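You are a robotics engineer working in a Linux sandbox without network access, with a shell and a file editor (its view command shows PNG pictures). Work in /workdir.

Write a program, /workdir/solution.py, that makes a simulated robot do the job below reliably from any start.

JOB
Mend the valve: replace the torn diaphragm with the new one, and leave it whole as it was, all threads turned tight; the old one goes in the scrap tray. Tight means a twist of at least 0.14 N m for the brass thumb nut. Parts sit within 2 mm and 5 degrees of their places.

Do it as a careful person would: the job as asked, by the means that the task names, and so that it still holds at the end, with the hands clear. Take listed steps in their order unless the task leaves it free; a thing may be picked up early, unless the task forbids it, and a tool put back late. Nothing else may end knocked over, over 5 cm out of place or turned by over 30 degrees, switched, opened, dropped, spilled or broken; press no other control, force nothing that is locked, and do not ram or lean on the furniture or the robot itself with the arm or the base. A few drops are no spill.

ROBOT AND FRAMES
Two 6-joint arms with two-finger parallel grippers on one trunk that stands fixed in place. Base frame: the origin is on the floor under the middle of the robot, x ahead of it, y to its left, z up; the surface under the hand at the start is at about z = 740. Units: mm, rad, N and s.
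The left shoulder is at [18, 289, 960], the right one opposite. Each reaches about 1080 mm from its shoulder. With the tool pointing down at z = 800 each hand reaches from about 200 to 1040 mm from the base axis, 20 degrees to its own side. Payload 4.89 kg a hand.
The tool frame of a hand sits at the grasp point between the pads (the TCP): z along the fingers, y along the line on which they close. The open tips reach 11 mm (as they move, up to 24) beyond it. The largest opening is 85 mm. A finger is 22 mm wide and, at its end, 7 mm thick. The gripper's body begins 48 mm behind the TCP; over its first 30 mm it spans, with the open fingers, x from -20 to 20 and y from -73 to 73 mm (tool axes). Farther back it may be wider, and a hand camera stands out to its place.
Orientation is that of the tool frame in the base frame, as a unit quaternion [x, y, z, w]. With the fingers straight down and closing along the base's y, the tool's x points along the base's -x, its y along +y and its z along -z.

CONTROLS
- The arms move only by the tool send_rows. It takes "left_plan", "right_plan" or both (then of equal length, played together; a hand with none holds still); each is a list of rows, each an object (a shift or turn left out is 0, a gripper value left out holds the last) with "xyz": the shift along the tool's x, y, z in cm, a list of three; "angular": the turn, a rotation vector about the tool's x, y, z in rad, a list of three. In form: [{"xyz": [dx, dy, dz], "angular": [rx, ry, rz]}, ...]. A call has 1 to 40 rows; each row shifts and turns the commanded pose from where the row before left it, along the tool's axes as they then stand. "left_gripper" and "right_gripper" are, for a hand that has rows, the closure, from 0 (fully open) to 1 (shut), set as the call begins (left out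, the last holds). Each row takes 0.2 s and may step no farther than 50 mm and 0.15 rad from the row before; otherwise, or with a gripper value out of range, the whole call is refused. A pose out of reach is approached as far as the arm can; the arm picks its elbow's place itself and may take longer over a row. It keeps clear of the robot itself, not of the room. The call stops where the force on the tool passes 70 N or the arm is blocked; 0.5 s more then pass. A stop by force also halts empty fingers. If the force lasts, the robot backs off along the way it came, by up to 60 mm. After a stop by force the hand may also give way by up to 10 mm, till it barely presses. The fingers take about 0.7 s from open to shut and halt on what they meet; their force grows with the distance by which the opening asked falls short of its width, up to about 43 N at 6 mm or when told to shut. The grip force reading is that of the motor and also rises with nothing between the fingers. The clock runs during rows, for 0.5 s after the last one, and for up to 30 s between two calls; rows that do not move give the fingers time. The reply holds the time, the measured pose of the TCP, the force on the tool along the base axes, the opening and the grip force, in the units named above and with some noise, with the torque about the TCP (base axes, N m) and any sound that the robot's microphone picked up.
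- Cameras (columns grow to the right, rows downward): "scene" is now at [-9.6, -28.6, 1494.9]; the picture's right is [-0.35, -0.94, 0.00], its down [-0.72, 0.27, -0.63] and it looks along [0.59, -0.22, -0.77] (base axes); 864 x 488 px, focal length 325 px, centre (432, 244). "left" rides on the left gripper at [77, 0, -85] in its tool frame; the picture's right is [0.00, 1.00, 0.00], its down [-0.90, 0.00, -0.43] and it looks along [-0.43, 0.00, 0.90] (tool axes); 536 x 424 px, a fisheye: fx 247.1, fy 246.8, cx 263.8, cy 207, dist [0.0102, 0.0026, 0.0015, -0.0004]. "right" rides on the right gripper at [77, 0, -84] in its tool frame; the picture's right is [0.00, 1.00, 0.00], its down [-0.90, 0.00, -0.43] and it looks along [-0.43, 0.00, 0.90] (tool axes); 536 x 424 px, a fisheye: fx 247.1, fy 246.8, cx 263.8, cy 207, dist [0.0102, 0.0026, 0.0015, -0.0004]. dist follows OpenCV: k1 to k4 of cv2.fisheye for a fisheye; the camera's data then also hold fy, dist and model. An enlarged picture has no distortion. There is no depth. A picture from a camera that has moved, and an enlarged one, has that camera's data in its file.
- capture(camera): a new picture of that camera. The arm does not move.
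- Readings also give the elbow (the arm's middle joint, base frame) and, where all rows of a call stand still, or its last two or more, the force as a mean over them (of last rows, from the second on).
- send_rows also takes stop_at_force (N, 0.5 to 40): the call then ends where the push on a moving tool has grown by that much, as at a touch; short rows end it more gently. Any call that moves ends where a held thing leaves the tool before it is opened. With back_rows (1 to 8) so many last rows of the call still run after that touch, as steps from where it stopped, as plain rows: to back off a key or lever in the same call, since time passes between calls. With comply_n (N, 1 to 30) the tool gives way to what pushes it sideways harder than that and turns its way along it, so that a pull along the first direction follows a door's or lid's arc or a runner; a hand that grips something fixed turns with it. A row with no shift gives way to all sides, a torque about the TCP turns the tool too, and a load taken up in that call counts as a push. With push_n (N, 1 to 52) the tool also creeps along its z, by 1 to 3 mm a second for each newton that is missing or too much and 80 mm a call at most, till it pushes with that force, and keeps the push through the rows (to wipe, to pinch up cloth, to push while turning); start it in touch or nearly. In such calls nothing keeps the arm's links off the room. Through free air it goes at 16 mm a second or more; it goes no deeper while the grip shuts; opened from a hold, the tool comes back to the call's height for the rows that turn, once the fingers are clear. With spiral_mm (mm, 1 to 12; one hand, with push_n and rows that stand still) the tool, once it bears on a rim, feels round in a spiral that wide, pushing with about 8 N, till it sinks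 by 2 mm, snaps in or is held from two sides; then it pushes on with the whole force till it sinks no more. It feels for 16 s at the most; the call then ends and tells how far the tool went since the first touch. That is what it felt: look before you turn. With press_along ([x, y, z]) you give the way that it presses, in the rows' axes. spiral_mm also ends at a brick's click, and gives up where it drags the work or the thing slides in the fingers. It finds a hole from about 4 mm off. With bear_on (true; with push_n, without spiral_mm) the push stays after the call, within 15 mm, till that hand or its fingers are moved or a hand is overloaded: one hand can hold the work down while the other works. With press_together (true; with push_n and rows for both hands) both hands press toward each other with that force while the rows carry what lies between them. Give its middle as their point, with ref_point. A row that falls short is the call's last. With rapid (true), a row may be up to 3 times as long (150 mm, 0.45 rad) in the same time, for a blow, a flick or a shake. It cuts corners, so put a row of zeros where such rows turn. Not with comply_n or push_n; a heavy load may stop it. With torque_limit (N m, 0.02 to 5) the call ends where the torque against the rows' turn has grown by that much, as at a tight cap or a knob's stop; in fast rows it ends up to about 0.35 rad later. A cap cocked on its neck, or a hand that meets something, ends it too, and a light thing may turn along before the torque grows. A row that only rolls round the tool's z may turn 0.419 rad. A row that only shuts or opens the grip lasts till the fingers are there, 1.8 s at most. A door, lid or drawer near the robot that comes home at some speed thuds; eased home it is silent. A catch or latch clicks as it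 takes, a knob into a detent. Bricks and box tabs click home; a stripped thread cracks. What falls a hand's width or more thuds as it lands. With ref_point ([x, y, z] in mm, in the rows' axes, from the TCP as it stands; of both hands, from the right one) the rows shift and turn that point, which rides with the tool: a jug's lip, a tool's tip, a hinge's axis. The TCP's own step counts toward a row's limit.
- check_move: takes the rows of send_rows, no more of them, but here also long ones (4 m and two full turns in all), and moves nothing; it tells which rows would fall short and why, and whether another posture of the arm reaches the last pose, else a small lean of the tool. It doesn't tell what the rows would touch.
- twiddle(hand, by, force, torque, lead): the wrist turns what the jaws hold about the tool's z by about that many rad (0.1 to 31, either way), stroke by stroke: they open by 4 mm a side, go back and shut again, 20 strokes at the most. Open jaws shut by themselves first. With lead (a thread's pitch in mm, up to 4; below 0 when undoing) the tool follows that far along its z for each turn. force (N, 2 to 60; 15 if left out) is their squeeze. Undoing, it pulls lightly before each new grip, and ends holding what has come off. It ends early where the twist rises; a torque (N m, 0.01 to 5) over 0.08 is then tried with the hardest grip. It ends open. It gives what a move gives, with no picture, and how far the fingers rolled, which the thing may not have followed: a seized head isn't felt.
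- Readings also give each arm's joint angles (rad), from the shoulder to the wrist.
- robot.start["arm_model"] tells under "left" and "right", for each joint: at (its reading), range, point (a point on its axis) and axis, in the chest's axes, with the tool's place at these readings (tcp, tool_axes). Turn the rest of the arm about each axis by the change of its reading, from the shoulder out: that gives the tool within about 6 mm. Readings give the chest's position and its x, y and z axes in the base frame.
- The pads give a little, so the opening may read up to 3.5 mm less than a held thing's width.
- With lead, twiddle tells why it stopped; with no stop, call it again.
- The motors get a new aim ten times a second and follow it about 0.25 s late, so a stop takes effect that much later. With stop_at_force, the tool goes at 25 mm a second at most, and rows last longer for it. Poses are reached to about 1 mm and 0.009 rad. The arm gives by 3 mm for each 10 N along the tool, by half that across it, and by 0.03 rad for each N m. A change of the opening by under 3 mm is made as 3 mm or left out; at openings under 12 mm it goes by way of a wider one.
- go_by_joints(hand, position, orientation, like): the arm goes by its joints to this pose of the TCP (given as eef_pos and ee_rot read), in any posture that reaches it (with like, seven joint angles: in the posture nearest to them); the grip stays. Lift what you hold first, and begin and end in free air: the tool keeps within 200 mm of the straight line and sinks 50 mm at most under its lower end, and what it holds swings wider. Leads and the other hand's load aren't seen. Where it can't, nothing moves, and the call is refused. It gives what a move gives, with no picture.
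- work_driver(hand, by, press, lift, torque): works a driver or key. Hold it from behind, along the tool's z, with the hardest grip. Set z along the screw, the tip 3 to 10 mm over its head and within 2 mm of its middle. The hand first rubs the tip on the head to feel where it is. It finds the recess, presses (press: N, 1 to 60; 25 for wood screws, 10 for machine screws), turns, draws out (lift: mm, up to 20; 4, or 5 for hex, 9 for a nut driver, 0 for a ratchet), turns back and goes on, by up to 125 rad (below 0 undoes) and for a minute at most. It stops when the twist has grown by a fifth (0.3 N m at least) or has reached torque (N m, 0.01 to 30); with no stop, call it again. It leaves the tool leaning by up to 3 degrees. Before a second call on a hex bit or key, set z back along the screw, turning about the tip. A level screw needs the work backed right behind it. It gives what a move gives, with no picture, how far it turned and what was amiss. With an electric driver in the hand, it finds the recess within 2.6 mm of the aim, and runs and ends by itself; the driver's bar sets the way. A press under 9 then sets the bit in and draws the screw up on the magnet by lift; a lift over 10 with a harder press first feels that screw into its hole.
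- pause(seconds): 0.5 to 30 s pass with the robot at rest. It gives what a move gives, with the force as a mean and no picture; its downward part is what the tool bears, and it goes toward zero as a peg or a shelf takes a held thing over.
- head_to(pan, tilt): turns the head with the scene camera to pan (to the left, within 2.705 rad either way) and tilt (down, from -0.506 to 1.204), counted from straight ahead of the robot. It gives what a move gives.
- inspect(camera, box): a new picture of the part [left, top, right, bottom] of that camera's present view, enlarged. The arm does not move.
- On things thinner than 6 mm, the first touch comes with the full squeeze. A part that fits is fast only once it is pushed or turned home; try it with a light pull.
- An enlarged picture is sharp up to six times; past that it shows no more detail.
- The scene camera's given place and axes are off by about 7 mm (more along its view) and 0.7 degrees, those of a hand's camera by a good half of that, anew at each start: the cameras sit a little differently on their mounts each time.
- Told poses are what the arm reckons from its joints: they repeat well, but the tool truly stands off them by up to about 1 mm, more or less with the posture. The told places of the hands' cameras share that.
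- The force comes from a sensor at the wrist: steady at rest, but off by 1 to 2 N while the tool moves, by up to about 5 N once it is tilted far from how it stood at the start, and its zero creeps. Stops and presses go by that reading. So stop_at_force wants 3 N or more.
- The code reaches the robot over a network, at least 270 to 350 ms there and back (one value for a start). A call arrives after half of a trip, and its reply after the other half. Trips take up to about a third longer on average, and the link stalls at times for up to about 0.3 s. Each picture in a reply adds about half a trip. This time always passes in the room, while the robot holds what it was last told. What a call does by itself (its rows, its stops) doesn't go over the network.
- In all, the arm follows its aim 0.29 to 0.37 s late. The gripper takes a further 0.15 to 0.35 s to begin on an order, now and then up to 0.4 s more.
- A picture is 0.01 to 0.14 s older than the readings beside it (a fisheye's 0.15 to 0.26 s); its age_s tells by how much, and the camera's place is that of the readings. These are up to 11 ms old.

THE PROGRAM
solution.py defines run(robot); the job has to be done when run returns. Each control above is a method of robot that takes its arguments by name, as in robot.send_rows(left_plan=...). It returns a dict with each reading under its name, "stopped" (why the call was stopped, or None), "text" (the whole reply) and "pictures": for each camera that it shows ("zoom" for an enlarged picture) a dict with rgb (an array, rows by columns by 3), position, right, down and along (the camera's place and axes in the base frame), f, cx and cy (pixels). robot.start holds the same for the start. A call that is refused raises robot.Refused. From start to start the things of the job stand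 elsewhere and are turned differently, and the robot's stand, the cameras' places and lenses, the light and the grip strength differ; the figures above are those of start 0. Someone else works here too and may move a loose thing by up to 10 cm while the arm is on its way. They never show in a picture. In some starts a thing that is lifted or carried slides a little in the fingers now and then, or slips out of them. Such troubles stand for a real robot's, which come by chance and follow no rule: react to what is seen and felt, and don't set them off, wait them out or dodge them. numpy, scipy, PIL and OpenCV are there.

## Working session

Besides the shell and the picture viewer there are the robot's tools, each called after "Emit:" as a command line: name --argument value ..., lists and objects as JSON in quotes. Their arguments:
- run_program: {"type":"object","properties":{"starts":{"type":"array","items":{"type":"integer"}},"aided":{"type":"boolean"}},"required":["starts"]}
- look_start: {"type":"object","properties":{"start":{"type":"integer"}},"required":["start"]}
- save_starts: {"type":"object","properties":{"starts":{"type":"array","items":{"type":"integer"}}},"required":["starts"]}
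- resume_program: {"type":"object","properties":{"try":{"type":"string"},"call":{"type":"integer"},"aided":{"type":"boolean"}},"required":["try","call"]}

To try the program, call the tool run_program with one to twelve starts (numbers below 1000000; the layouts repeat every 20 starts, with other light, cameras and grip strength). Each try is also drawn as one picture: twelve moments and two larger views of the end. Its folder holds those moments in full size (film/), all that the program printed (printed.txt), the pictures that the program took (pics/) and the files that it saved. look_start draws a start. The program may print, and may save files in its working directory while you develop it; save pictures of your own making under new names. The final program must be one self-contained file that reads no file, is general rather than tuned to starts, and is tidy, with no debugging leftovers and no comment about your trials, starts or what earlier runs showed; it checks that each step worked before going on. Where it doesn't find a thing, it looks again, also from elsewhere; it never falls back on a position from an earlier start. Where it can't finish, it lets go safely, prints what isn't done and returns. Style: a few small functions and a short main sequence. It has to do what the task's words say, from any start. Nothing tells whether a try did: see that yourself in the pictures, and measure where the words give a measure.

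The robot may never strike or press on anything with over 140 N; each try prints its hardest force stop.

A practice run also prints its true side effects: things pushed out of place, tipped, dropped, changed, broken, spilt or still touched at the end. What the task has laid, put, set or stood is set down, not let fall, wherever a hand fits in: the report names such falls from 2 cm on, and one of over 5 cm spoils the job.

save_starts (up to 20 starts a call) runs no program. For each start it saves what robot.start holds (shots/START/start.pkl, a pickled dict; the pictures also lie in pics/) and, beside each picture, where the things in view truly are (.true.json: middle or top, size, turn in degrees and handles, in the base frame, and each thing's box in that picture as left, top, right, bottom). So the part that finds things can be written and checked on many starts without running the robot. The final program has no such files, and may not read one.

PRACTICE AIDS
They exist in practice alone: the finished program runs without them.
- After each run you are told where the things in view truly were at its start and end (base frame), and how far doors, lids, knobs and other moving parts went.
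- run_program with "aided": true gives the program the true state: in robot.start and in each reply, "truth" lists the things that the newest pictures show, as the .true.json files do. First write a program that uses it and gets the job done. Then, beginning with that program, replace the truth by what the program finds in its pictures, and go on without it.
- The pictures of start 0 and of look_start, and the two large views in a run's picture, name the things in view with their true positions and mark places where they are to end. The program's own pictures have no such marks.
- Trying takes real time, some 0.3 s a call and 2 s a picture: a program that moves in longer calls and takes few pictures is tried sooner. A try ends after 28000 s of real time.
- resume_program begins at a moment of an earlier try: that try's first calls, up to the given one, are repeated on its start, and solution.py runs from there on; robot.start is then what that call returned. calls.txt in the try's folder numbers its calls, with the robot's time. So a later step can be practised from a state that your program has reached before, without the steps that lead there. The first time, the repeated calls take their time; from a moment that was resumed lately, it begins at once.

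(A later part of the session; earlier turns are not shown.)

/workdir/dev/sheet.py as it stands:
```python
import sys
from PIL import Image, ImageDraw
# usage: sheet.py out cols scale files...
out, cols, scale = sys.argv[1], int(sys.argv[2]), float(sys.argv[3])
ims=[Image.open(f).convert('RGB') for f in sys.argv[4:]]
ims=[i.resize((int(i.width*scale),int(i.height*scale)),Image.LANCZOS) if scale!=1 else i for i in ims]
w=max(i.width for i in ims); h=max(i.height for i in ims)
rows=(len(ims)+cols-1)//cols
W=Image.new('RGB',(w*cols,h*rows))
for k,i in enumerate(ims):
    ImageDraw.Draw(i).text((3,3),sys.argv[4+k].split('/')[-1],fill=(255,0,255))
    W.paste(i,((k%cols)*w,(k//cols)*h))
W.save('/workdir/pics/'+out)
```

Emit:
run_program --starts '[1000,1001,1002,1003,1004,1005,1006,1007,1008,1009,1010,1011]'

```text
start 1000: the program ran to its end; ended at 1430 s after 677 calls; force stops 0; side effects: none; picture: runs/038_start1000/film.png
truly, at the start (base frame, mm): new diaphragm middle [648.0, 33.0, 747.0], turned 39.0 degrees; guide plate middle [570.0, -50.0, 816.0], turned -90.0 degrees; air cylinder middle [570.0, -56.0, 837.0], turned -90.0 degrees; valve cover middle [570.0, -50.0, 862.0], turned -90.0 degrees; brass thumb nut middle [551.0, -31.0, 879.0], turned -90.0 degrees; brass thumb nut middle [589.0, -69.0, 879.0], turned -90.0 degrees; scrap top [620.0, -350.0, 744.0], turned -90.0 degrees; leaflet middle [826.0, -26.0, 873.0], turned -98.0 degrees; scrap tray middle [620.0, -350.0, 757.0], turned -90.0 degrees
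truly, at the end (base frame, mm): guide plate middle [569.0, -50.0, 816.0], turned -90.0 degrees; air cylinder middle [570.0, -56.0, 837.0], turned -90.0 degrees; valve cover middle [570.0, -50.0, 862.0], turned -90.0 degrees; brass thumb nut middle [551.0, -31.0, 879.0], turned 111.0 degrees; brass thumb nut middle [589.0, -69.0, 879.0], turned 55.0 degrees; torn diaphragm middle [620.0, -350.0, 751.0], turned -91.0 degrees; scrap top [620.0, -350.0, 744.0], turned -90.0 degrees
Trying again: the torn diaphragm slipped out of the fingers.
Trying again: the torn diaphragm slipped out of the fingers.
Trying again: the front thumb nut slipped out of the fingers.
The valve is mended.

start 1001: the program ran to its end; ended at 1631 s after 696 calls; force stops 0; side effects: none; picture: runs/038_start1001/film.png
truly, at the start (base frame, mm): new diaphragm middle [673.0, 139.0, 747.0], turned 79.0 degrees; guide plate middle [770.0, 50.0, 816.0], turned -90.0 degrees; air cylinder middle [770.0, 44.0, 837.0], turned -90.0 degrees; valve cover middle [770.0, 50.0, 862.0], turned -90.0 degrees; brass thumb nut middle [751.0, 69.0, 879.0], turned -90.0 degrees; brass thumb nut middle [789.0, 31.0, 879.0], turned -90.0 degrees; scrap top [820.0, -250.0, 744.0], turned -90.0 degrees; scrap tray middle [820.0, -250.0, 757.0], turned -90.0 degrees
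truly, at the end (base frame, mm): guide plate middle [770.0, 50.0, 816.0], turned -90.0 degrees; air cylinder middle [771.0, 44.0, 837.0], turned -90.0 degrees; valve cover middle [771.0, 49.0, 862.0], turned -90.0 degrees; brass thumb nut middle [751.0, 69.0, 879.0], turned 85.0 degrees; brass thumb nut middle [789.0, 31.0, 879.0], turned 98.0 degrees; torn diaphragm middle [819.0, -250.0, 751.0], turned -90.0 degrees; scrap top [820.0, -250.0, 744.0], turned -90.0 degrees
Trying again: the fingers missed the guide plate.
The valve is mended.

start 1002: the program ran to its end; ended at 1814 s after 825 calls; force stops 0; side effects: none; picture: runs/038_start1002/film.png
truly, at the start (base frame, mm): new diaphragm middle [530.0, 147.0, 747.0], turned 53.0 degrees; guide plate middle [620.0, -50.0, 816.0], turned -90.0 degrees; air cylinder middle [620.0, -56.0, 837.0], turned -90.0 degrees; valve cover middle [620.0, -50.0, 862.0], turned -90.0 degrees; brass thumb nut middle [601.0, -31.0, 879.0], turned -90.0 degrees; brass thumb nut middle [639.0, -69.0, 879.0], turned -90.0 degrees; scrap top [670.0, -350.0, 744.0], turned -90.0 degrees
truly, at the end (base frame, mm): guide plate middle [620.0, -50.0, 816.0], turned -89.0 degrees; air cylinder middle [621.0, -56.0, 837.0], turned -90.0 degrees; valve piston middle [487.0, -28.0, 755.0], turned -31.0 degrees; stroke sleeve middle [500.0, -25.0, 752.0], turned -66.0 degrees; valve cover middle [539.0, -170.0, 750.0], turned -90.0 degrees; brass thumb nut middle [556.0, 119.0, 750.0], turned 31.0 degrees; brass thumb nut middle [436.0, -80.0, 747.0], turned -96.0 degrees; torn diaphragm middle [670.0, -352.0, 751.0], turned -91.0 degrees; scrap top [670.0, -350.0, 744.0], turned -90.0 degrees
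Trying again: the front thumb nut slipped out of the fingers.
Trying again: the torn diaphragm slipped out of the fingers.
Trying again: the air cylinder slipped out of the fingers.
Trying again: the stroke sleeve is not where it was.
Trying again: the stroke sleeve is not where it was.
Trying again: the stroke sleeve is not where it was.
Trying again: the stroke sleeve is not where it was.
Trying again: the stroke sleeve is not where it was.
Trying again: the stroke sleeve is not where it was.
Trying again: the stroke sleeve is not where it was.
Trying again: the stroke sleeve is not where it was.
Trying again: the stroke sleeve is not where it was.
Trying again: the stroke sleeve is not where it was.
Trying again: the stroke sleeve is not where it was.
Trying again: the stroke sleeve is not where it was.
Trying again: the stroke sleeve is not where it was.
Trying again: the stroke sleeve is not where it was.
Trying again: the stroke sleeve is not where it was.
Stopped: the stroke sleeve does not get to its place.
Not done: look into the air cylinder.
Not done: put in the piston.
Not done: put in the stroke sleeve.
Not done: put in the cover.
Not done: screw on the front thumb nut.
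Not done: screw on the back thumb nut.
Not done: tighten the front thumb nut.
Not done: tighten the back thumb nut.

start 1003: the program ran to its end; ended at 1304 s after 613 calls; force stops 0; side effects: none; picture: runs/038_start1003/film.png
truly, at the start (base frame, mm): new diaphragm middle [639.0, 114.0, 747.0], turned -178.0 degrees; guide plate middle [670.0, 0.0, 816.0], turned -90.0 degrees; air cylinder middle [670.0, -6.0, 837.0], turned -90.0 degrees; valve cover middle [670.0, 0.0, 862.0], turned -90.0 degrees; brass thumb nut middle [651.0, 19.0, 879.0], turned -90.0 degrees; brass thumb nut middle [689.0, -19.0, 879.0], turned -90.0 degrees; scrap top [720.0, -300.0, 744.0], turned -90.0 degrees; scrap tray middle [720.0, -300.0, 757.0], turned -90.0 degrees
truly, at the end (base frame, mm): guide plate middle [670.0, 0.0, 816.0], turned -90.0 degrees; air cylinder middle [671.0, -5.0, 837.0], turned -90.0 degrees; valve cover middle [669.0, 0.0, 862.0], turned -90.0 degrees; brass thumb nut middle [651.0, 19.0, 879.0], turned 56.0 degrees; brass thumb nut middle [689.0, -19.0, 879.0], turned 47.0 degrees; torn diaphragm middle [720.0, -299.0, 751.0], turned -90.0 degrees; scrap top [720.0, -300.0, 744.0], turned -90.0 degrees
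The valve is mended.

start 1004: the program ran to its end; ended at 1257 s after 610 calls; force stops 0; side effects: none; picture: runs/038_start1004/film.png
truly, at the start (base frame, mm): new diaphragm middle [713.0, -16.0, 747.0], turned -118.0 degrees; guide plate middle [620.0, -50.0, 816.0], turned -90.0 degrees; air cylinder middle [620.0, -56.0, 837.0], turned -90.0 degrees; valve cover middle [620.0, -50.0, 862.0], turned -90.0 degrees; brass thumb nut middle [601.0, -31.0, 879.0], turned -90.0 degrees; brass thumb nut middle [639.0, -69.0, 879.0], turned -90.0 degrees; scrap top [670.0, -350.0, 744.0], turned -90.0 degrees; scrap tray middle [670.0, -350.0, 757.0], turned -90.0 degrees; leaflet middle [862.0, 45.0, 873.0], turned -91.0 degrees
truly, at the end (base frame, mm): guide plate middle [620.0, -50.0, 816.0], turned -90.0 degrees; air cylinder middle [620.0, -56.0, 837.0], turned -90.0 degrees; valve cover middle [620.0, -50.0, 862.0], turned -90.0 degrees; brass thumb nut middle [601.0, -31.0, 879.0], turned 59.0 degrees; brass thumb nut middle [639.0, -69.0, 879.0], turned 56.0 degrees; torn diaphragm middle [670.0, -350.0, 751.0], turned -91.0 degrees; scrap top [670.0, -350.0, 744.0], turned -90.0 degrees
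The valve is mended.

start 1005: the program ran to its end; ended at 1267 s after 603 calls; force stops 0; side effects: none; picture: runs/038_start1005/film.png
truly, at the start (base frame, mm): new diaphragm middle [672.0, 147.0, 747.0], turned -167.0 degrees; guide plate middle [670.0, 0.0, 816.0], turned -90.0 degrees; air cylinder middle [670.0, -6.0, 837.0], turned -90.0 degrees; valve cover middle [670.0, 0.0, 862.0], turned -90.0 degrees; brass thumb nut middle [651.0, 19.0, 879.0], turned -90.0 degrees; brass thumb nut middle [689.0, -19.0, 879.0], turned -90.0 degrees; scrap top [720.0, -300.0, 744.0], turned -90.0 degrees; scrap tray middle [720.0, -300.0, 757.0], turned -90.0 degrees
truly, at the end (base frame, mm): guide plate middle [671.0, 0.0, 816.0], turned -90.0 degrees; air cylinder middle [669.0, -6.0, 837.0], turned -90.0 degrees; valve cover middle [670.0, 0.0, 862.0], turned -91.0 degrees; brass thumb nut middle [651.0, 19.0, 879.0], turned 76.0 degrees; brass thumb nut middle [689.0, -19.0, 879.0], turned 73.0 degrees; torn diaphragm middle [719.0, -299.0, 751.0], turned -90.0 degrees; scrap top [720.0, -300.0, 744.0], turned -90.0 degrees
The valve is mended.

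start 1006: the program ran to its end; ended at 1749 s after 753 calls; force stops 0; side effects: none; picture: runs/038_start1006/film.png
truly, at the start (base frame, mm): new diaphragm middle [561.0, 128.0, 747.0], turned -44.0 degrees; guide plate middle [670.0, 100.0, 816.0], turned -90.0 degrees; air cylinder middle [670.0, 94.0, 837.0], turned -90.0 degrees; valve cover middle [670.0, 100.0, 862.0], turned -90.0 degrees; brass thumb nut middle [651.0, 119.0, 879.0], turned -90.0 degrees; brass thumb nut middle [689.0, 81.0, 879.0], turned -90.0 degrees; scrap top [720.0, -200.0, 744.0], turned -90.0 degrees; scrap tray middle [720.0, -200.0, 757.0], turned -90.0 degrees
truly, at the end (base frame, mm): guide plate middle [670.0, 100.0, 816.0], turned -90.0 degrees; air cylinder middle [671.0, 94.0, 837.0], turned -90.0 degrees; valve cover middle [670.0, 99.0, 862.0], turned -90.0 degrees; brass thumb nut middle [651.0, 119.0, 879.0], turned 59.0 degrees; brass thumb nut middle [689.0, 81.0, 879.0], turned 103.0 degrees; torn diaphragm middle [720.0, -200.0, 751.0], turned -93.0 degrees; scrap top [720.0, -200.0, 744.0], turned -90.0 degrees
Trying again: the torn diaphragm slipped out of the fingers.
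Trying again: the fingers missed the guide plate.
The valve is mended.

start 1007: the program ran to its end; ended at 1208 s after 602 calls; force stops 0; side effects: none; picture: runs/038_start1007/film.png
truly, at the start (base frame, mm): new diaphragm middle [694.0, 118.0, 747.0], turned 27.0 degrees; guide plate middle [720.0, -50.0, 816.0], turned -90.0 degrees; air cylinder middle [720.0, -56.0, 837.0], turned -90.0 degrees; valve cover middle [720.0, -50.0, 862.0], turned -90.0 degrees; brass thumb nut middle [701.0, -31.0, 879.0], turned -90.0 degrees; brass thumb nut middle [739.0, -69.0, 879.0], turned -90.0 degrees; scrap top [770.0, -350.0, 744.0], turned -90.0 degrees; scrap tray middle [770.0, -350.0, 757.0], turned -90.0 degrees
truly, at the end (base frame, mm): guide plate middle [720.0, -50.0, 816.0], turned -90.0 degrees; air cylinder middle [720.0, -55.0, 837.0], turned -90.0 degrees; valve cover middle [720.0, -49.0, 862.0], turned -90.0 degrees; brass thumb nut middle [701.0, -31.0, 879.0], turned 74.0 degrees; brass thumb nut middle [739.0, -69.0, 879.0], turned 71.0 degrees; torn diaphragm middle [770.0, -349.0, 751.0], turned -90.0 degrees; scrap top [770.0, -350.0, 744.0], turned -90.0 degrees
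The valve is mended.

start 1008: the program ran to its end; ended at 1411 s after 655 calls; force stops 0; side effects: none; picture: runs/038_start1008/film.png
truly, at the start (base frame, mm): new diaphragm middle [697.0, 62.0, 747.0], turned 66.0 degrees; guide plate middle [770.0, 150.0, 816.0], turned -90.0 degrees; air cylinder middle [770.0, 144.0, 837.0], turned -90.0 degrees; valve cover middle [770.0, 150.0, 862.0], turned -90.0 degrees; brass thumb nut middle [751.0, 169.0, 879.0], turned -90.0 degrees; brass thumb nut middle [789.0, 131.0, 879.0], turned -90.0 degrees; scrap top [820.0, -150.0, 744.0], turned -90.0 degrees; scrap tray middle [820.0, -150.0, 757.0], turned -90.0 degrees
truly, at the end (base frame, mm): guide plate middle [770.0, 149.0, 816.0], turned -90.0 degrees; air cylinder middle [770.0, 145.0, 837.0], turned -90.0 degrees; valve cover middle [770.0, 150.0, 862.0], turned -90.0 degrees; brass thumb nut middle [751.0, 169.0, 879.0], turned 73.0 degrees; brass thumb nut middle [789.0, 131.0, 879.0], turned 68.0 degrees; torn diaphragm middle [820.0, -152.0, 751.0], turned -90.0 degrees; scrap top [820.0, -150.0, 744.0], turned -90.0 degrees
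The valve is mended.

start 1009: the program ran to its end; ended at 1275 s after 608 calls; force stops 0; side effects: none; picture: runs/038_start1009/film.png
truly, at the start (base frame, mm): new diaphragm middle [672.0, 185.0, 747.0], turned -120.0 degrees; guide plate middle [720.0, 50.0, 816.0], turned -90.0 degrees; air cylinder middle [720.0, 44.0, 837.0], turned -90.0 degrees; valve cover middle [720.0, 50.0, 862.0], turned -90.0 degrees; brass thumb nut middle [701.0, 69.0, 879.0], turned -90.0 degrees; brass thumb nut middle [739.0, 31.0, 879.0], turned -90.0 degrees; scrap top [770.0, -250.0, 744.0], turned -90.0 degrees
truly, at the end (base frame, mm): guide plate middle [720.0, 49.0, 816.0], turned -90.0 degrees; air cylinder middle [721.0, 44.0, 837.0], turned -90.0 degrees; valve cover middle [720.0, 50.0, 862.0], turned -90.0 degrees; brass thumb nut middle [701.0, 69.0, 879.0], turned 72.0 degrees; brass thumb nut middle [739.0, 31.0, 879.0], turned 59.0 degrees; torn diaphragm middle [770.0, -251.0, 751.0], turned -90.0 degrees; scrap top [770.0, -250.0, 744.0], turned -90.0 degrees
The valve is mended.

start 1010: the program ran to its end; ended at 1643 s after 754 calls; force stops 0; side effects: none; picture: runs/038_start1010/film.png
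truly, at the start (base frame, mm): new diaphragm middle [572.0, 175.0, 747.0], turned 154.0 degrees; guide plate middle [670.0, 50.0, 816.0], turned -90.0 degrees; air cylinder middle [670.0, 44.0, 837.0], turned -90.0 degrees; valve cover middle [670.0, 50.0, 862.0], turned -90.0 degrees; brass thumb nut middle [651.0, 69.0, 879.0], turned -90.0 degrees; brass thumb nut middle [689.0, 31.0, 879.0], turned -90.0 degrees; scrap top [720.0, -250.0, 744.0], turned -90.0 degrees; scrap tray middle [720.0, -250.0, 757.0], turned -90.0 degrees; leaflet middle [946.0, 168.0, 873.0], turned -101.0 degrees
truly, at the end (base frame, mm): guide plate middle [670.0, 50.0, 816.0], turned -90.0 degrees; air cylinder middle [670.0, 44.0, 837.0], turned -91.0 degrees; valve cover middle [670.0, 50.0, 862.0], turned -90.0 degrees; brass thumb nut middle [651.0, 69.0, 879.0], turned 73.0 degrees; brass thumb nut middle [689.0, 31.0, 879.0], turned 64.0 degrees; torn diaphragm middle [720.0, -249.0, 751.0], turned -90.0 degrees; scrap top [720.0, -250.0, 744.0], turned -90.0 degrees
Trying again: the cover slipped out of the fingers.
Trying again: the thrust pad slipped out of the fingers.
Trying again: the thrust pad slipped out of the fingers.
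Trying again: the thrust pad slipped out of the fingers.
The valve is mended.

start 1011: the program ran to its end; ended at 1251 s after 609 calls; force stops 0; side effects: none; picture: runs/038_start1011/film.png
truly, at the start (base frame, mm): new diaphragm middle [654.0, 279.0, 747.0], turned 37.0 degrees; guide plate middle [670.0, 150.0, 816.0], turned -90.0 degrees; air cylinder middle [670.0, 144.0, 837.0], turned -90.0 degrees; valve cover middle [670.0, 150.0, 862.0], turned -90.0 degrees; brass thumb nut middle [651.0, 169.0, 879.0], turned -90.0 degrees; brass thumb nut middle [689.0, 131.0, 879.0], turned -90.0 degrees; scrap top [720.0, -150.0, 744.0], turned -90.0 degrees; scrap tray middle [720.0, -150.0, 757.0], turned -90.0 degrees
truly, at the end (base frame, mm): guide plate middle [669.0, 151.0, 816.0], turned -90.0 degrees; air cylinder middle [669.0, 144.0, 837.0], turned -90.0 degrees; valve cover middle [670.0, 149.0, 862.0], turned -90.0 degrees; brass thumb nut middle [651.0, 169.0, 879.0], turned 82.0 degrees; brass thumb nut middle [689.0, 131.0, 879.0], turned 52.0 degrees; torn diaphragm middle [719.0, -149.0, 751.0], turned -91.0 degrees; scrap top [720.0, -150.0, 744.0], turned -90.0 degrees
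The valve is mended.
```

```bash
cd /workdir; ls runs/038_start1002/pics/*zoom.png | wc -l; python3 dev/sheet.py b.png 4 0.7 $(ls runs/038_start1002/pics/*zoom.png | sort -V | tail -8)
```

```text
139
```

View /workdir/pics/b.png

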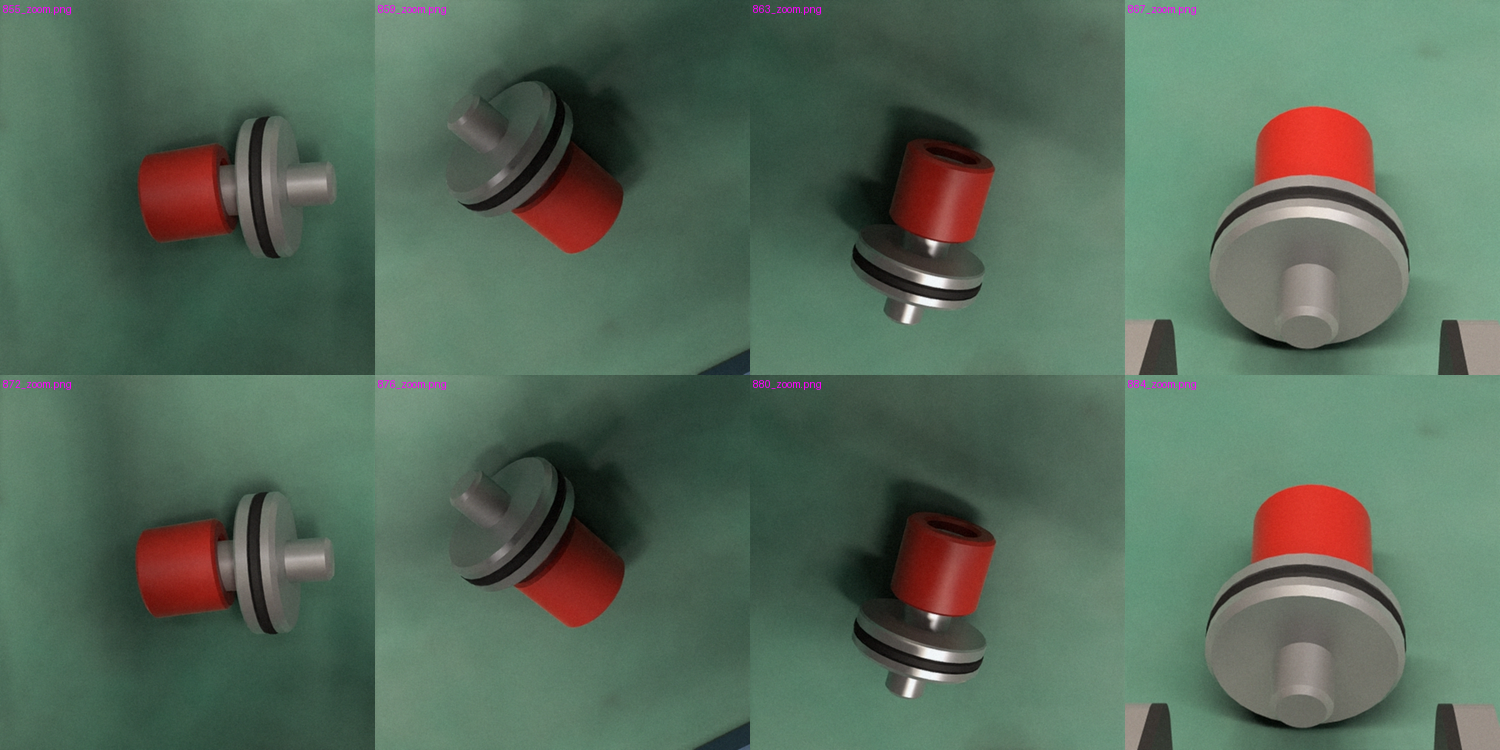

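View /workdir/runs/038_start1010/film.png

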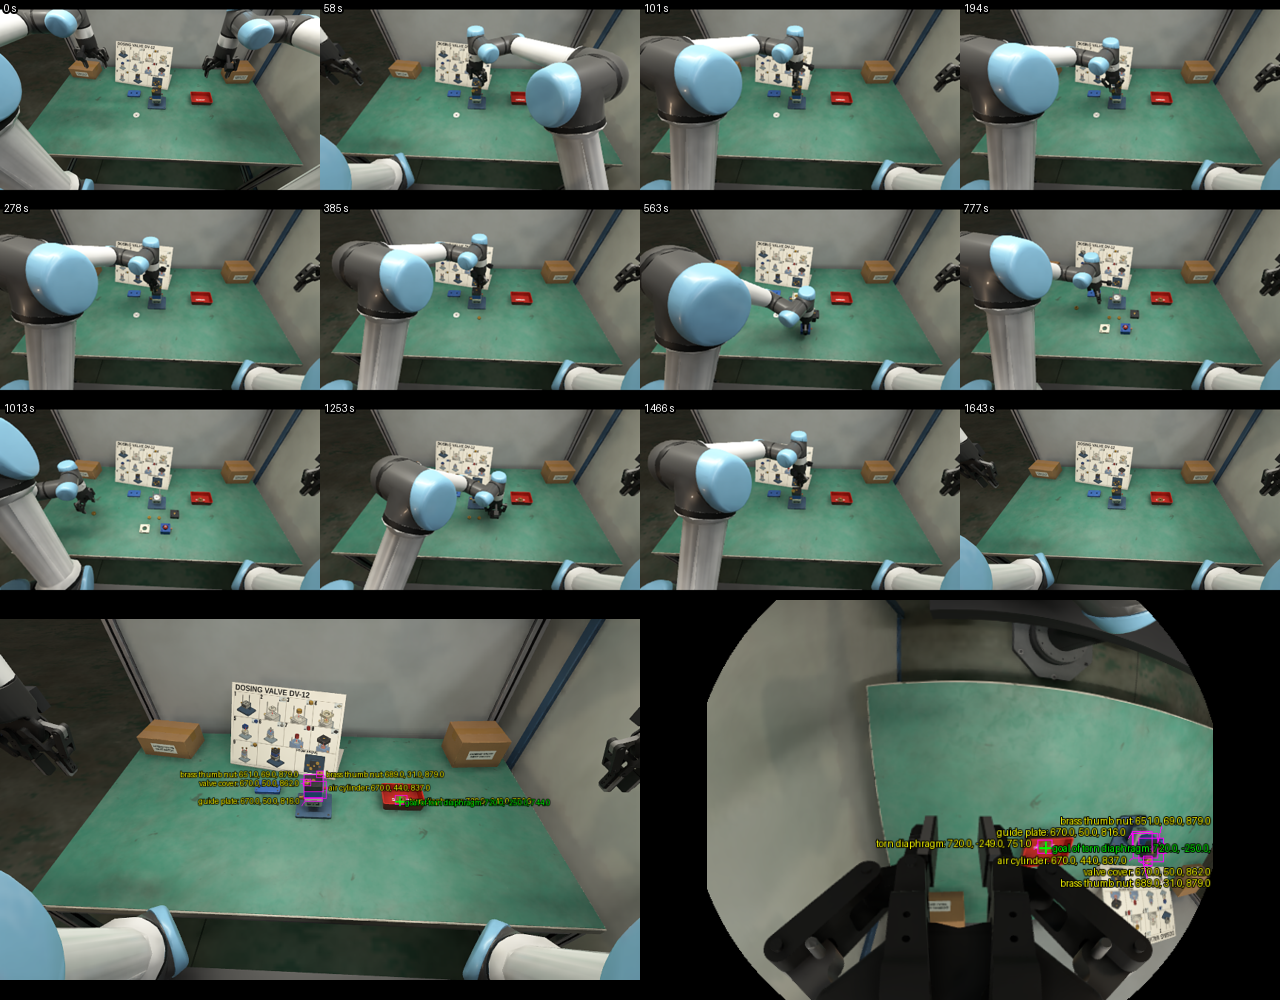

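```bash
cd /workdir && ls && cmp solution.py dev/final_v1.py && wc -l src/*.py
```

```text
__pycache__
build.sh
dev
ls_truth.py
pics
runs
shots
solution.py
src
start0
  106 src/a_head.py
  131 src/b_shapes.py
  139 src/c_models.py
  217 src/d_vision.py
  163 src/e_arm.py
  299 src/f_cell.py
  424 src/g_handle.py
  101 src/h_job.py
 1580 total
```

```bash
cd /workdir && cat src/a_head.py src/b_shapes.py src/c_models.py
```

```text
"""Replace the diaphragm of the DV-12 dosing valve.

The hand cameras find each thing by fitting a model of it to their pictures. Every part is
looked at before it is gripped, in the hand before it is fitted, and after it is let go; one
that is missing or has slipped is searched for and picked up again.

Lengths are in mm, and poses are 4x4 matrices in the robot's base frame.
"""
from collections import namedtuple
from contextlib import suppress
from functools import lru_cache
from itertools import product

import cv2
import numpy as np
from scipy.optimize import least_squares
from scipy.spatial.transform import Rotation

BENCH = 740.0
BENCH_MIDDLE = np.array([680.0, 0.0, BENCH])  # straight ahead, where the search for the valve begins
UP = np.array([0.0, 0.0, 1.0])


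class Trouble(Exception):
    """A step went wrong and may be tried again."""


class Stuck(Exception):
    """The job cannot go on."""


# ---------------------------------------------------------------- poses

def pose_at(place=(0, 0, 0), turn=(0, 0, 0)):
    """The pose with that origin, turned by that rotation vector."""
    pose = np.eye(4)
    pose[:3, :3] = Rotation.from_rotvec(turn).as_matrix()
    pose[:3, 3] = place
    return pose


def turned(place, yaw=0.0, pitch=0.0, roll=0.0):
    pose = pose_at(place)
    pose[:3, :3] = Rotation.from_euler("ZYX", [yaw, pitch, roll]).as_matrix()
    return pose


def spun(pose, angle):
    return pose @ pose_at(turn=(0, 0, angle))


def shifted(pose, by):
    return pose_at(by) @ pose


def at_least(pose, height):
    return shifted(pose, max(0.0, height - pose[2, 3]) * UP)


def carried(pose, points):
    """Points of the pose's own frame, in the frame that the pose is given in."""
    return np.asarray(points, float) @ pose[:3, :3].T + pose[:3, 3]


def local(pose, points):
    return (np.asarray(points, float) - pose[:3, 3]) @ pose[:3, :3]


def nudged(pose, step, axes, pivot):
    """The pose shifted by step[:3] and turned about its point pivot by step[3:], along the axes."""
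    out = pose_at(turn=axes @ step[3:]) @ pose
    return shifted(out, carried(pose, pivot) - carried(out, pivot) + axes @ step[:3])


def yaw_of(pose):
    return np.arctan2(pose[1, 0] - pose[0, 1], pose[0, 0] + pose[1, 1])


def tilt_of(pose):
    return np.arccos(np.clip(pose[2, 2], -1, 1))


def wrapped(angle):
    return (angle + np.pi) % (2 * np.pi) - np.pi


def gap(a, b):
    """The level distance between two places."""
    return np.hypot(a[0] - b[0], a[1] - b[1])


def is_near(a, b, shift, turn):
    change = np.linalg.inv(a) @ b
    return np.linalg.norm(change[:3, 3]) < shift and Rotation.from_matrix(change[:3, :3]).magnitude() < turn


def lattice(halves, step):
    """Points at that spacing in a box round the origin."""
    ticks = [np.arange(-round(half / step), round(half / step) + 1) * step for half in halves]
    return np.stack(np.meshgrid(*ticks), -1).reshape(-1, 3)


def circle(count):
    return np.arange(count) * 2 * np.pi / count


# ---------------------------------------------------------------- shapes

# An upright prism with rounded corners. Its colour is a name, None if unknown, or HOLE
# for a cut-out. The edges of one that is not edged are not looked for in pictures.
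Prism = namedtuple("Prism", "half_x half_y corner low high colour x y edged", defaults=(0, 0, True))
HOLE = "hole"


def disc(diameter, low, high, colour, x=0, y=0, edged=True):
    return Prism(diameter / 2, diameter / 2, diameter / 2, low, high, colour, x, y, edged)


def bevelled(prism, by):
    """The prism with its rims broken, as a narrower one and a shorter one."""
    return [prism._replace(half_x=prism.half_x - by, half_y=prism.half_y - by, corner=prism.corner - by),
            prism._replace(low=prism.low + by, high=prism.high - by)]


def prism_distance(prism, points, longer=0.0):
    dx = np.abs(points[..., 0] - prism.x) - prism.half_x + prism.corner
    dy = np.abs(points[..., 1] - prism.y) - prism.half_y + prism.corner
    side = np.hypot(np.maximum(dx, 0), np.maximum(dy, 0)) + np.minimum(np.maximum(dx, dy), 0)
    end = np.maximum(prism.low - points[..., 2], points[..., 2] - prism.high)
    return np.maximum(side - prism.corner, end - longer)


def outline(prism):
    """Points about evenly spread round a prism, and the outward normals there."""
    inset = np.array([prism.half_x, prism.half_y]) - prism.corner
    arcs = []
    for quarter, signs in zip(circle(4), [(1, 1), (-1, 1), (-1, -1), (1, -1)]):
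        angles = quarter + np.linspace(0, np.pi / 2, 12)
        arcs.append(prism.corner * np.c_[np.cos(angles), np.sin(angles)] + inset * signs)
    ring = np.vstack(arcs + [arcs[0][:1]]) + [prism.x, prism.y]
    run = np.r_[0, np.cumsum(np.linalg.norm(np.diff(ring, axis=0), axis=1))]
    ticks = np.linspace(0, run[-1], int(np.clip(run[-1] / 2, 20, 100)), endpoint=False)
    points = np.c_[np.interp(ticks, run, ring[:, 0]), np.interp(ticks, run, ring[:, 1])]
    along = np.roll(points, -1, 0) - np.roll(points, 1, 0)
    along /= np.linalg.norm(along, axis=1, keepdims=True)
    return points, np.c_[along[:, 1], -along[:, 0]]


def at_height(points, z):
    return np.c_[points, np.broadcast_to(z, len(points))]


def filling(prism, step):
    """Points that fill a prism, its faces included."""
    spans = [(prism.x - prism.half_x, prism.x + prism.half_x),
             (prism.y - prism.half_y, prism.y + prism.half_y), (prism.low, prism.high)]
    ticks = [np.linspace(a, b, int(np.ceil((b - a) / step)) + 1) for a, b in spans]
    points = np.stack(np.meshgrid(*ticks), -1).reshape(-1, 3)
    return points[prism_distance(prism, points) < 0.2 * step]


class Shape:
    """A rigid thing made of prisms."""

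    def __init__(self, *prisms):
        self.prisms = prisms
        self.solids = [p for p in prisms if p.colour != HOLE]
        self.holes = [p for p in prisms if p.colour == HOLE]
        self.rings = [(p, *outline(p)) for p in prisms]
        self.rims = [(p, np.vstack([at_height(ring, p.low), at_height(ring, p.high)]))
                     for p, ring, _ in self.rings if p.colour != HOLE]
        self.hull = np.vstack([rim for _, rim in self.rims])
        faces = [z for p in self.solids if p.colour for z in (p.low, p.high)]
        self.middle = (min(faces) + max(faces)) / 2 * UP
        self.radius = np.linalg.norm(self.hull - self.middle, axis=1).max()

    def distance(self, points):
        far = np.min([prism_distance(p, points) for p in self.solids], axis=0)
        for hole in self.holes:
            far = np.maximum(far, -prism_distance(hole, points, longer=0.5))
        return far

    def edges(self, eye):
        """Points on the rims and on the side contours as seen from eye, with their directions."""
        points, ways = [], []
        for p, ring, normal in self.rings:
            if not p.edged:
                continue
            for z in (p.low, p.high):
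                points.append(at_height(ring, z))
                ways.append(at_height(normal[:, ::-1] * [-1, 1], 0))
            facing = np.einsum("ij,ij->i", eye[:2] - ring, normal) > 0
            for k in np.flatnonzero((facing != np.roll(facing, 1)) & (p.colour != HOLE)):
                heights = np.arange(p.low + 1, p.high - 0.5, 2)
                points.append(at_height(np.tile(ring[k], (len(heights), 1)), heights))
                ways.append(np.tile(UP, (len(heights), 1)))
        return np.vstack(points), np.vstack(ways)

    @lru_cache(None)
    def core(self):
        """Points well inside the thing."""
        points = np.vstack([filling(p, self.radius / 12) for p in self.solids])
        return points[self.distance(points) < -1]

    @lru_cache(None)
    def skin(self):
        """Points on the bare faces, and the name of the colour at each."""
        found, colours = [], []
        for p, ring, normal in self.rings:
            if p.colour in (HOLE, None):
                continue
            ring, normal, centre = ring[::4], normal[::4], np.array([p.x, p.y])
            faces = [(at_height(ring, (p.low + p.high) / 2), at_height(normal, 0))]
            for (z, outward), share in product([(p.low, -UP), (p.high, UP)], (0.4, 0.65, 0.88)):
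                faces.append((at_height(centre + (ring - centre) * share, z), outward))
            for points, outward in faces:
                bare = (self.distance(points + 0.3 * outward) > 0) & (self.distance(points - 0.3 * outward) < 0)
                found.append(points[bare])
                colours += [p.colour] * bare.sum()
        return np.vstack(found), np.array(colours)


def in_sight(eye, points, bodies):
    """Which points no body (shape, pose) hides from the eye."""
    length = np.linalg.norm(eye - points, axis=1, keepdims=True)
    way = (eye - points) / length
    steps = np.minimum(np.r_[0.6, 1.2, 2:12:2, 12:60:4, 60:170:7], length)
    trail = points[:, None] + steps[..., None] * way[:, None]
    free = np.ones(len(points), bool)
    for shape, pose in bodies:
        aside = np.linalg.norm(np.cross(carried(pose, shape.middle) - points, way), axis=1)
        near = free & (aside < shape.radius)
        if near.any():
            free[near] = shape.distance(local(pose, trail[near])).min(axis=1) > -0.15
    return free


# ---------------------------------------------------------------- the things of the job

# A way to hold a part: the point between the pads, the part's width there, how far the tips
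# reach past that point, and the directions in which the jaws may close (all in its own frame).
Grip = namedtuple("Grip", "point width depth ways")
STUDS = [(-19, 19), (19, -19)]
STUD_TOP, THREAD_PITCH = 140, 0.8
TRAY_FLOOR = 4
ROUND = circle(24)


class Thing:
    """Something on the bench. stance is how it stands on its spot; its pose is None while unknown."""

    def __init__(self, name, colour, *prisms, stance=np.eye(4)):
        self.name, self.colour, self.shape, self.stance = name, colour, Shape(*prisms), stance
        self.pose, self.last_pose, self.round = None, None, False

    @property
    def place(self):
        return carried(self.pose, self.shape.middle)

    def lose(self):
        """Its pose is no longer trusted; the search for it will begin where it was."""
        if self.pose is not None:
            self.last_pose, self.pose = self.pose, None


class Part(Thing):
    """A loose part of the valve, with its seat there and the turns in which it fits.

    On its way down it first meets the valve entry mm above its seat, and stops rest mm above it.
    """

    def __init__(self, name, colour, seat, entry, spins, grips, *prisms, rest=0):
        super().__init__(name, colour, *prisms)
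        self.seat, self.entry, self.rest, self.spins, self.grips = pose_at(seat), entry, rest, spins, grips
        self.round = spins is ROUND
        self.blocked = []    # tool poses at which the fingers met something unseen
        self.fallen = False  # whether it came to where it lies by a fall


def block(high, colour):
    return Prism(28, 28, 4, 0, high, colour)


def stud_holes(diameter, high):
    return [disc(diameter, 0, high, HOLE, x, y) for x, y in STUDS]


def diaphragm(name, colour):
    grips = [Grip((0, 0, 10), 12, 5, ROUND), Grip((0, 0, 1.5), 40, 5, ROUND)]
    return Part(name, colour, (0, 0, 67), 3, ROUND, grips, disc(40, 0, 3, colour), disc(11.6, 3, 13.7, colour))


def thumb_nut(name, x, y):
    return Part(name, "brass", (x, y, 132), 3, ROUND, [Grip((0, 0, 10), 22, 7, ROUND)],
                *bevelled(disc(21.6, 5, 15, "brass"), 0.65), disc(12, 0, 5, "brass"), disc(5.2, 0, 15, HOLE), rest=5)


class Kit:
    """The valve, its parts, and what else stands on the bench."""

    def __init__(self):
        self.valve = Thing(
            "valve", "slate", Prism(55, 60, 6, 0, 8, "slate", 10.5), Prism(28, 28, 4, 42, 70, "grey"),
            disc(42, 67, 70, HOLE), Prism(5, 24, 1, 8, 66, "slate", 33, 0, False),
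            Prism(7, 10, 3, 49, 64, "brass", 0, 38, False), *(disc(5, 70, STUD_TOP, "grey", x, y) for x, y in STUDS))
        self.tray = Thing(
            "scrap tray", "red", Prism(50, 70, 8, 34.5, 35, "red"), Prism(46, 66, 4, 34.6, 35, HOLE),
            Prism(46, 66, 6, 0, 34.5, "red", edged=False), Prism(40, 60, 4, 0, TRAY_FLOOR + 0.2, "red", edged=False),
            Prism(43, 63, 4, TRAY_FLOOR + 0.6, 150, HOLE, edged=False))
        self.rest = Thing("piston rest", "blue", Prism(30, 45, 4, 0, 12, "blue"))
        self.leaflet = Thing(
            "leaflet", "white", Prism(152, 210, 1, -1, 0, "white"), Prism(152, 210, 1, -150, -1, None, edged=False),
            stance=turned((0, 0, 133), 0, -np.pi / 3))
        self.old, self.new = diaphragm("torn diaphragm", "brass"), diaphragm("new diaphragm", "white")
        self.pad = Part("thrust pad", "brass", (0, 0, 70), 11, ROUND, [Grip((0, 0, 8), 26, 5, ROUND)],
                        *bevelled(disc(26, 0, 14, "brass"), 0.8), disc(13, 0, 10, HOLE))
        self.guide = Part("guide plate", "white", (0, 0, 70), 70, circle(2), [Grip((0, 0, 7), 56, 4, circle(4))],
                          *bevelled(block(12, "white"), 0.7), *stud_holes(6.8, 12), disc(28, 0, 12, HOLE))
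        beside_port = [Grip((x, 0, 15), 56, 7, circle(2) + np.pi / 2) for x in (-20, 20)]
        self.cylinder = Part(
            "air cylinder", "blue", (0, 0, 82), 58, circle(1), [Grip((0, 0, 15), 56, 11, circle(2)), *beside_port],
            block(30, "blue"), Prism(5, 5.5, 1, 13, 23, "red", 0, -33.5, False), *stud_holes(6.2, 30),
            disc(34, 10, 30, HOLE), disc(11, 4, 10, HOLE), disc(28, 0, 4, HOLE))
        self.piston = Part("piston", "grey", (0, 0, 84), 18, ROUND, [Grip((0, 0, 37), 12, 5, ROUND)],
                           disc(10, 0, 10, "grey"), disc(33, 10, 19, "grey"), disc(12, 19, 42, "grey"))
        self.sleeve = Part("stroke sleeve", "red", (0, 0, 103), 23, ROUND, [Grip((0, 0, 15), 22, 4, ROUND)],
                           disc(22, 0, 19, "red"), disc(13, 0, 19, HOLE))
        self.cover = Part("cover", "dark", (0, 0, 112), 28, circle(2), [Grip((0, 0, 10), 56, 7, circle(4))],
                          block(20, "dark"), disc(12, 20, 20.5, "brass"), *stud_holes(6.2, 20), disc(24, 0, 15, HOLE))
        self.nuts = [thumb_nut(f"{which} thumb nut", x, y) for which, (x, y) in zip(("front", "back"), STUDS)]
        self.stack = [self.old, self.pad, self.guide, self.cylinder, self.piston, self.sleeve, self.cover, *self.nuts]
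        self.things = [self.valve, self.tray, self.rest, self.leaflet, self.new, *self.stack]
        self.reversible = [self.guide, self.sleeve]
        self.riders = [self.piston, self.sleeve]  # they stay in the cylinder when it is taken off
        self.shunned = []                         # places on the bench that proved not to be free

    def whole_valve(self):
        """The assembled valve as one thing."""
        prisms = list(self.valve.shape.solids[:4])
        for part in [self.guide, self.cylinder, self.cover, *self.nuts]:
            x, y, z = part.seat[:3, 3]
            kept = part.shape.prisms if part in self.nuts else part.shape.solids
            prisms += [p._replace(x=p.x + x, y=p.y + y, low=p.low + z, high=p.high + z) for p in kept]
        return Thing("valve", "slate", *prisms)

    def seat(self, part):
        return self.valve.pose @ part.seat

    def place_riders(self):
        carrier = self.cylinder
        for rider in self.riders:
            rider.pose = None if carrier.pose is None else carrier.pose @ np.linalg.inv(carrier.seat) @ rider.seat

    def spill(self):
        """From now on the riders count as parts by themselves, to be looked for near the cylinder."""
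        self.place_riders()
        while self.riders:
            self.riders.pop().lose()

    def bodies(self, *but):
        self.place_riders()
        return [(thing.shape, thing.pose) for thing in self.things if thing.pose is not None and thing not in but]

    def room(self, places, *but):
        """How far each place is from the nearest known thing, up to 100 mm."""
        room = np.full(len(places), 100.0)
        for shape, pose in self.bodies(*but):
            near = np.linalg.norm(places - carried(pose, shape.middle), axis=1) < shape.radius + 100
            room[near] = np.minimum(room[near], shape.distance(local(pose, places[near])))
        return room

    def air(self, places, *but):
        """The same, with the bench."""
        return np.minimum(self.room(places, *but), places[:, 2] - BENCH)
```

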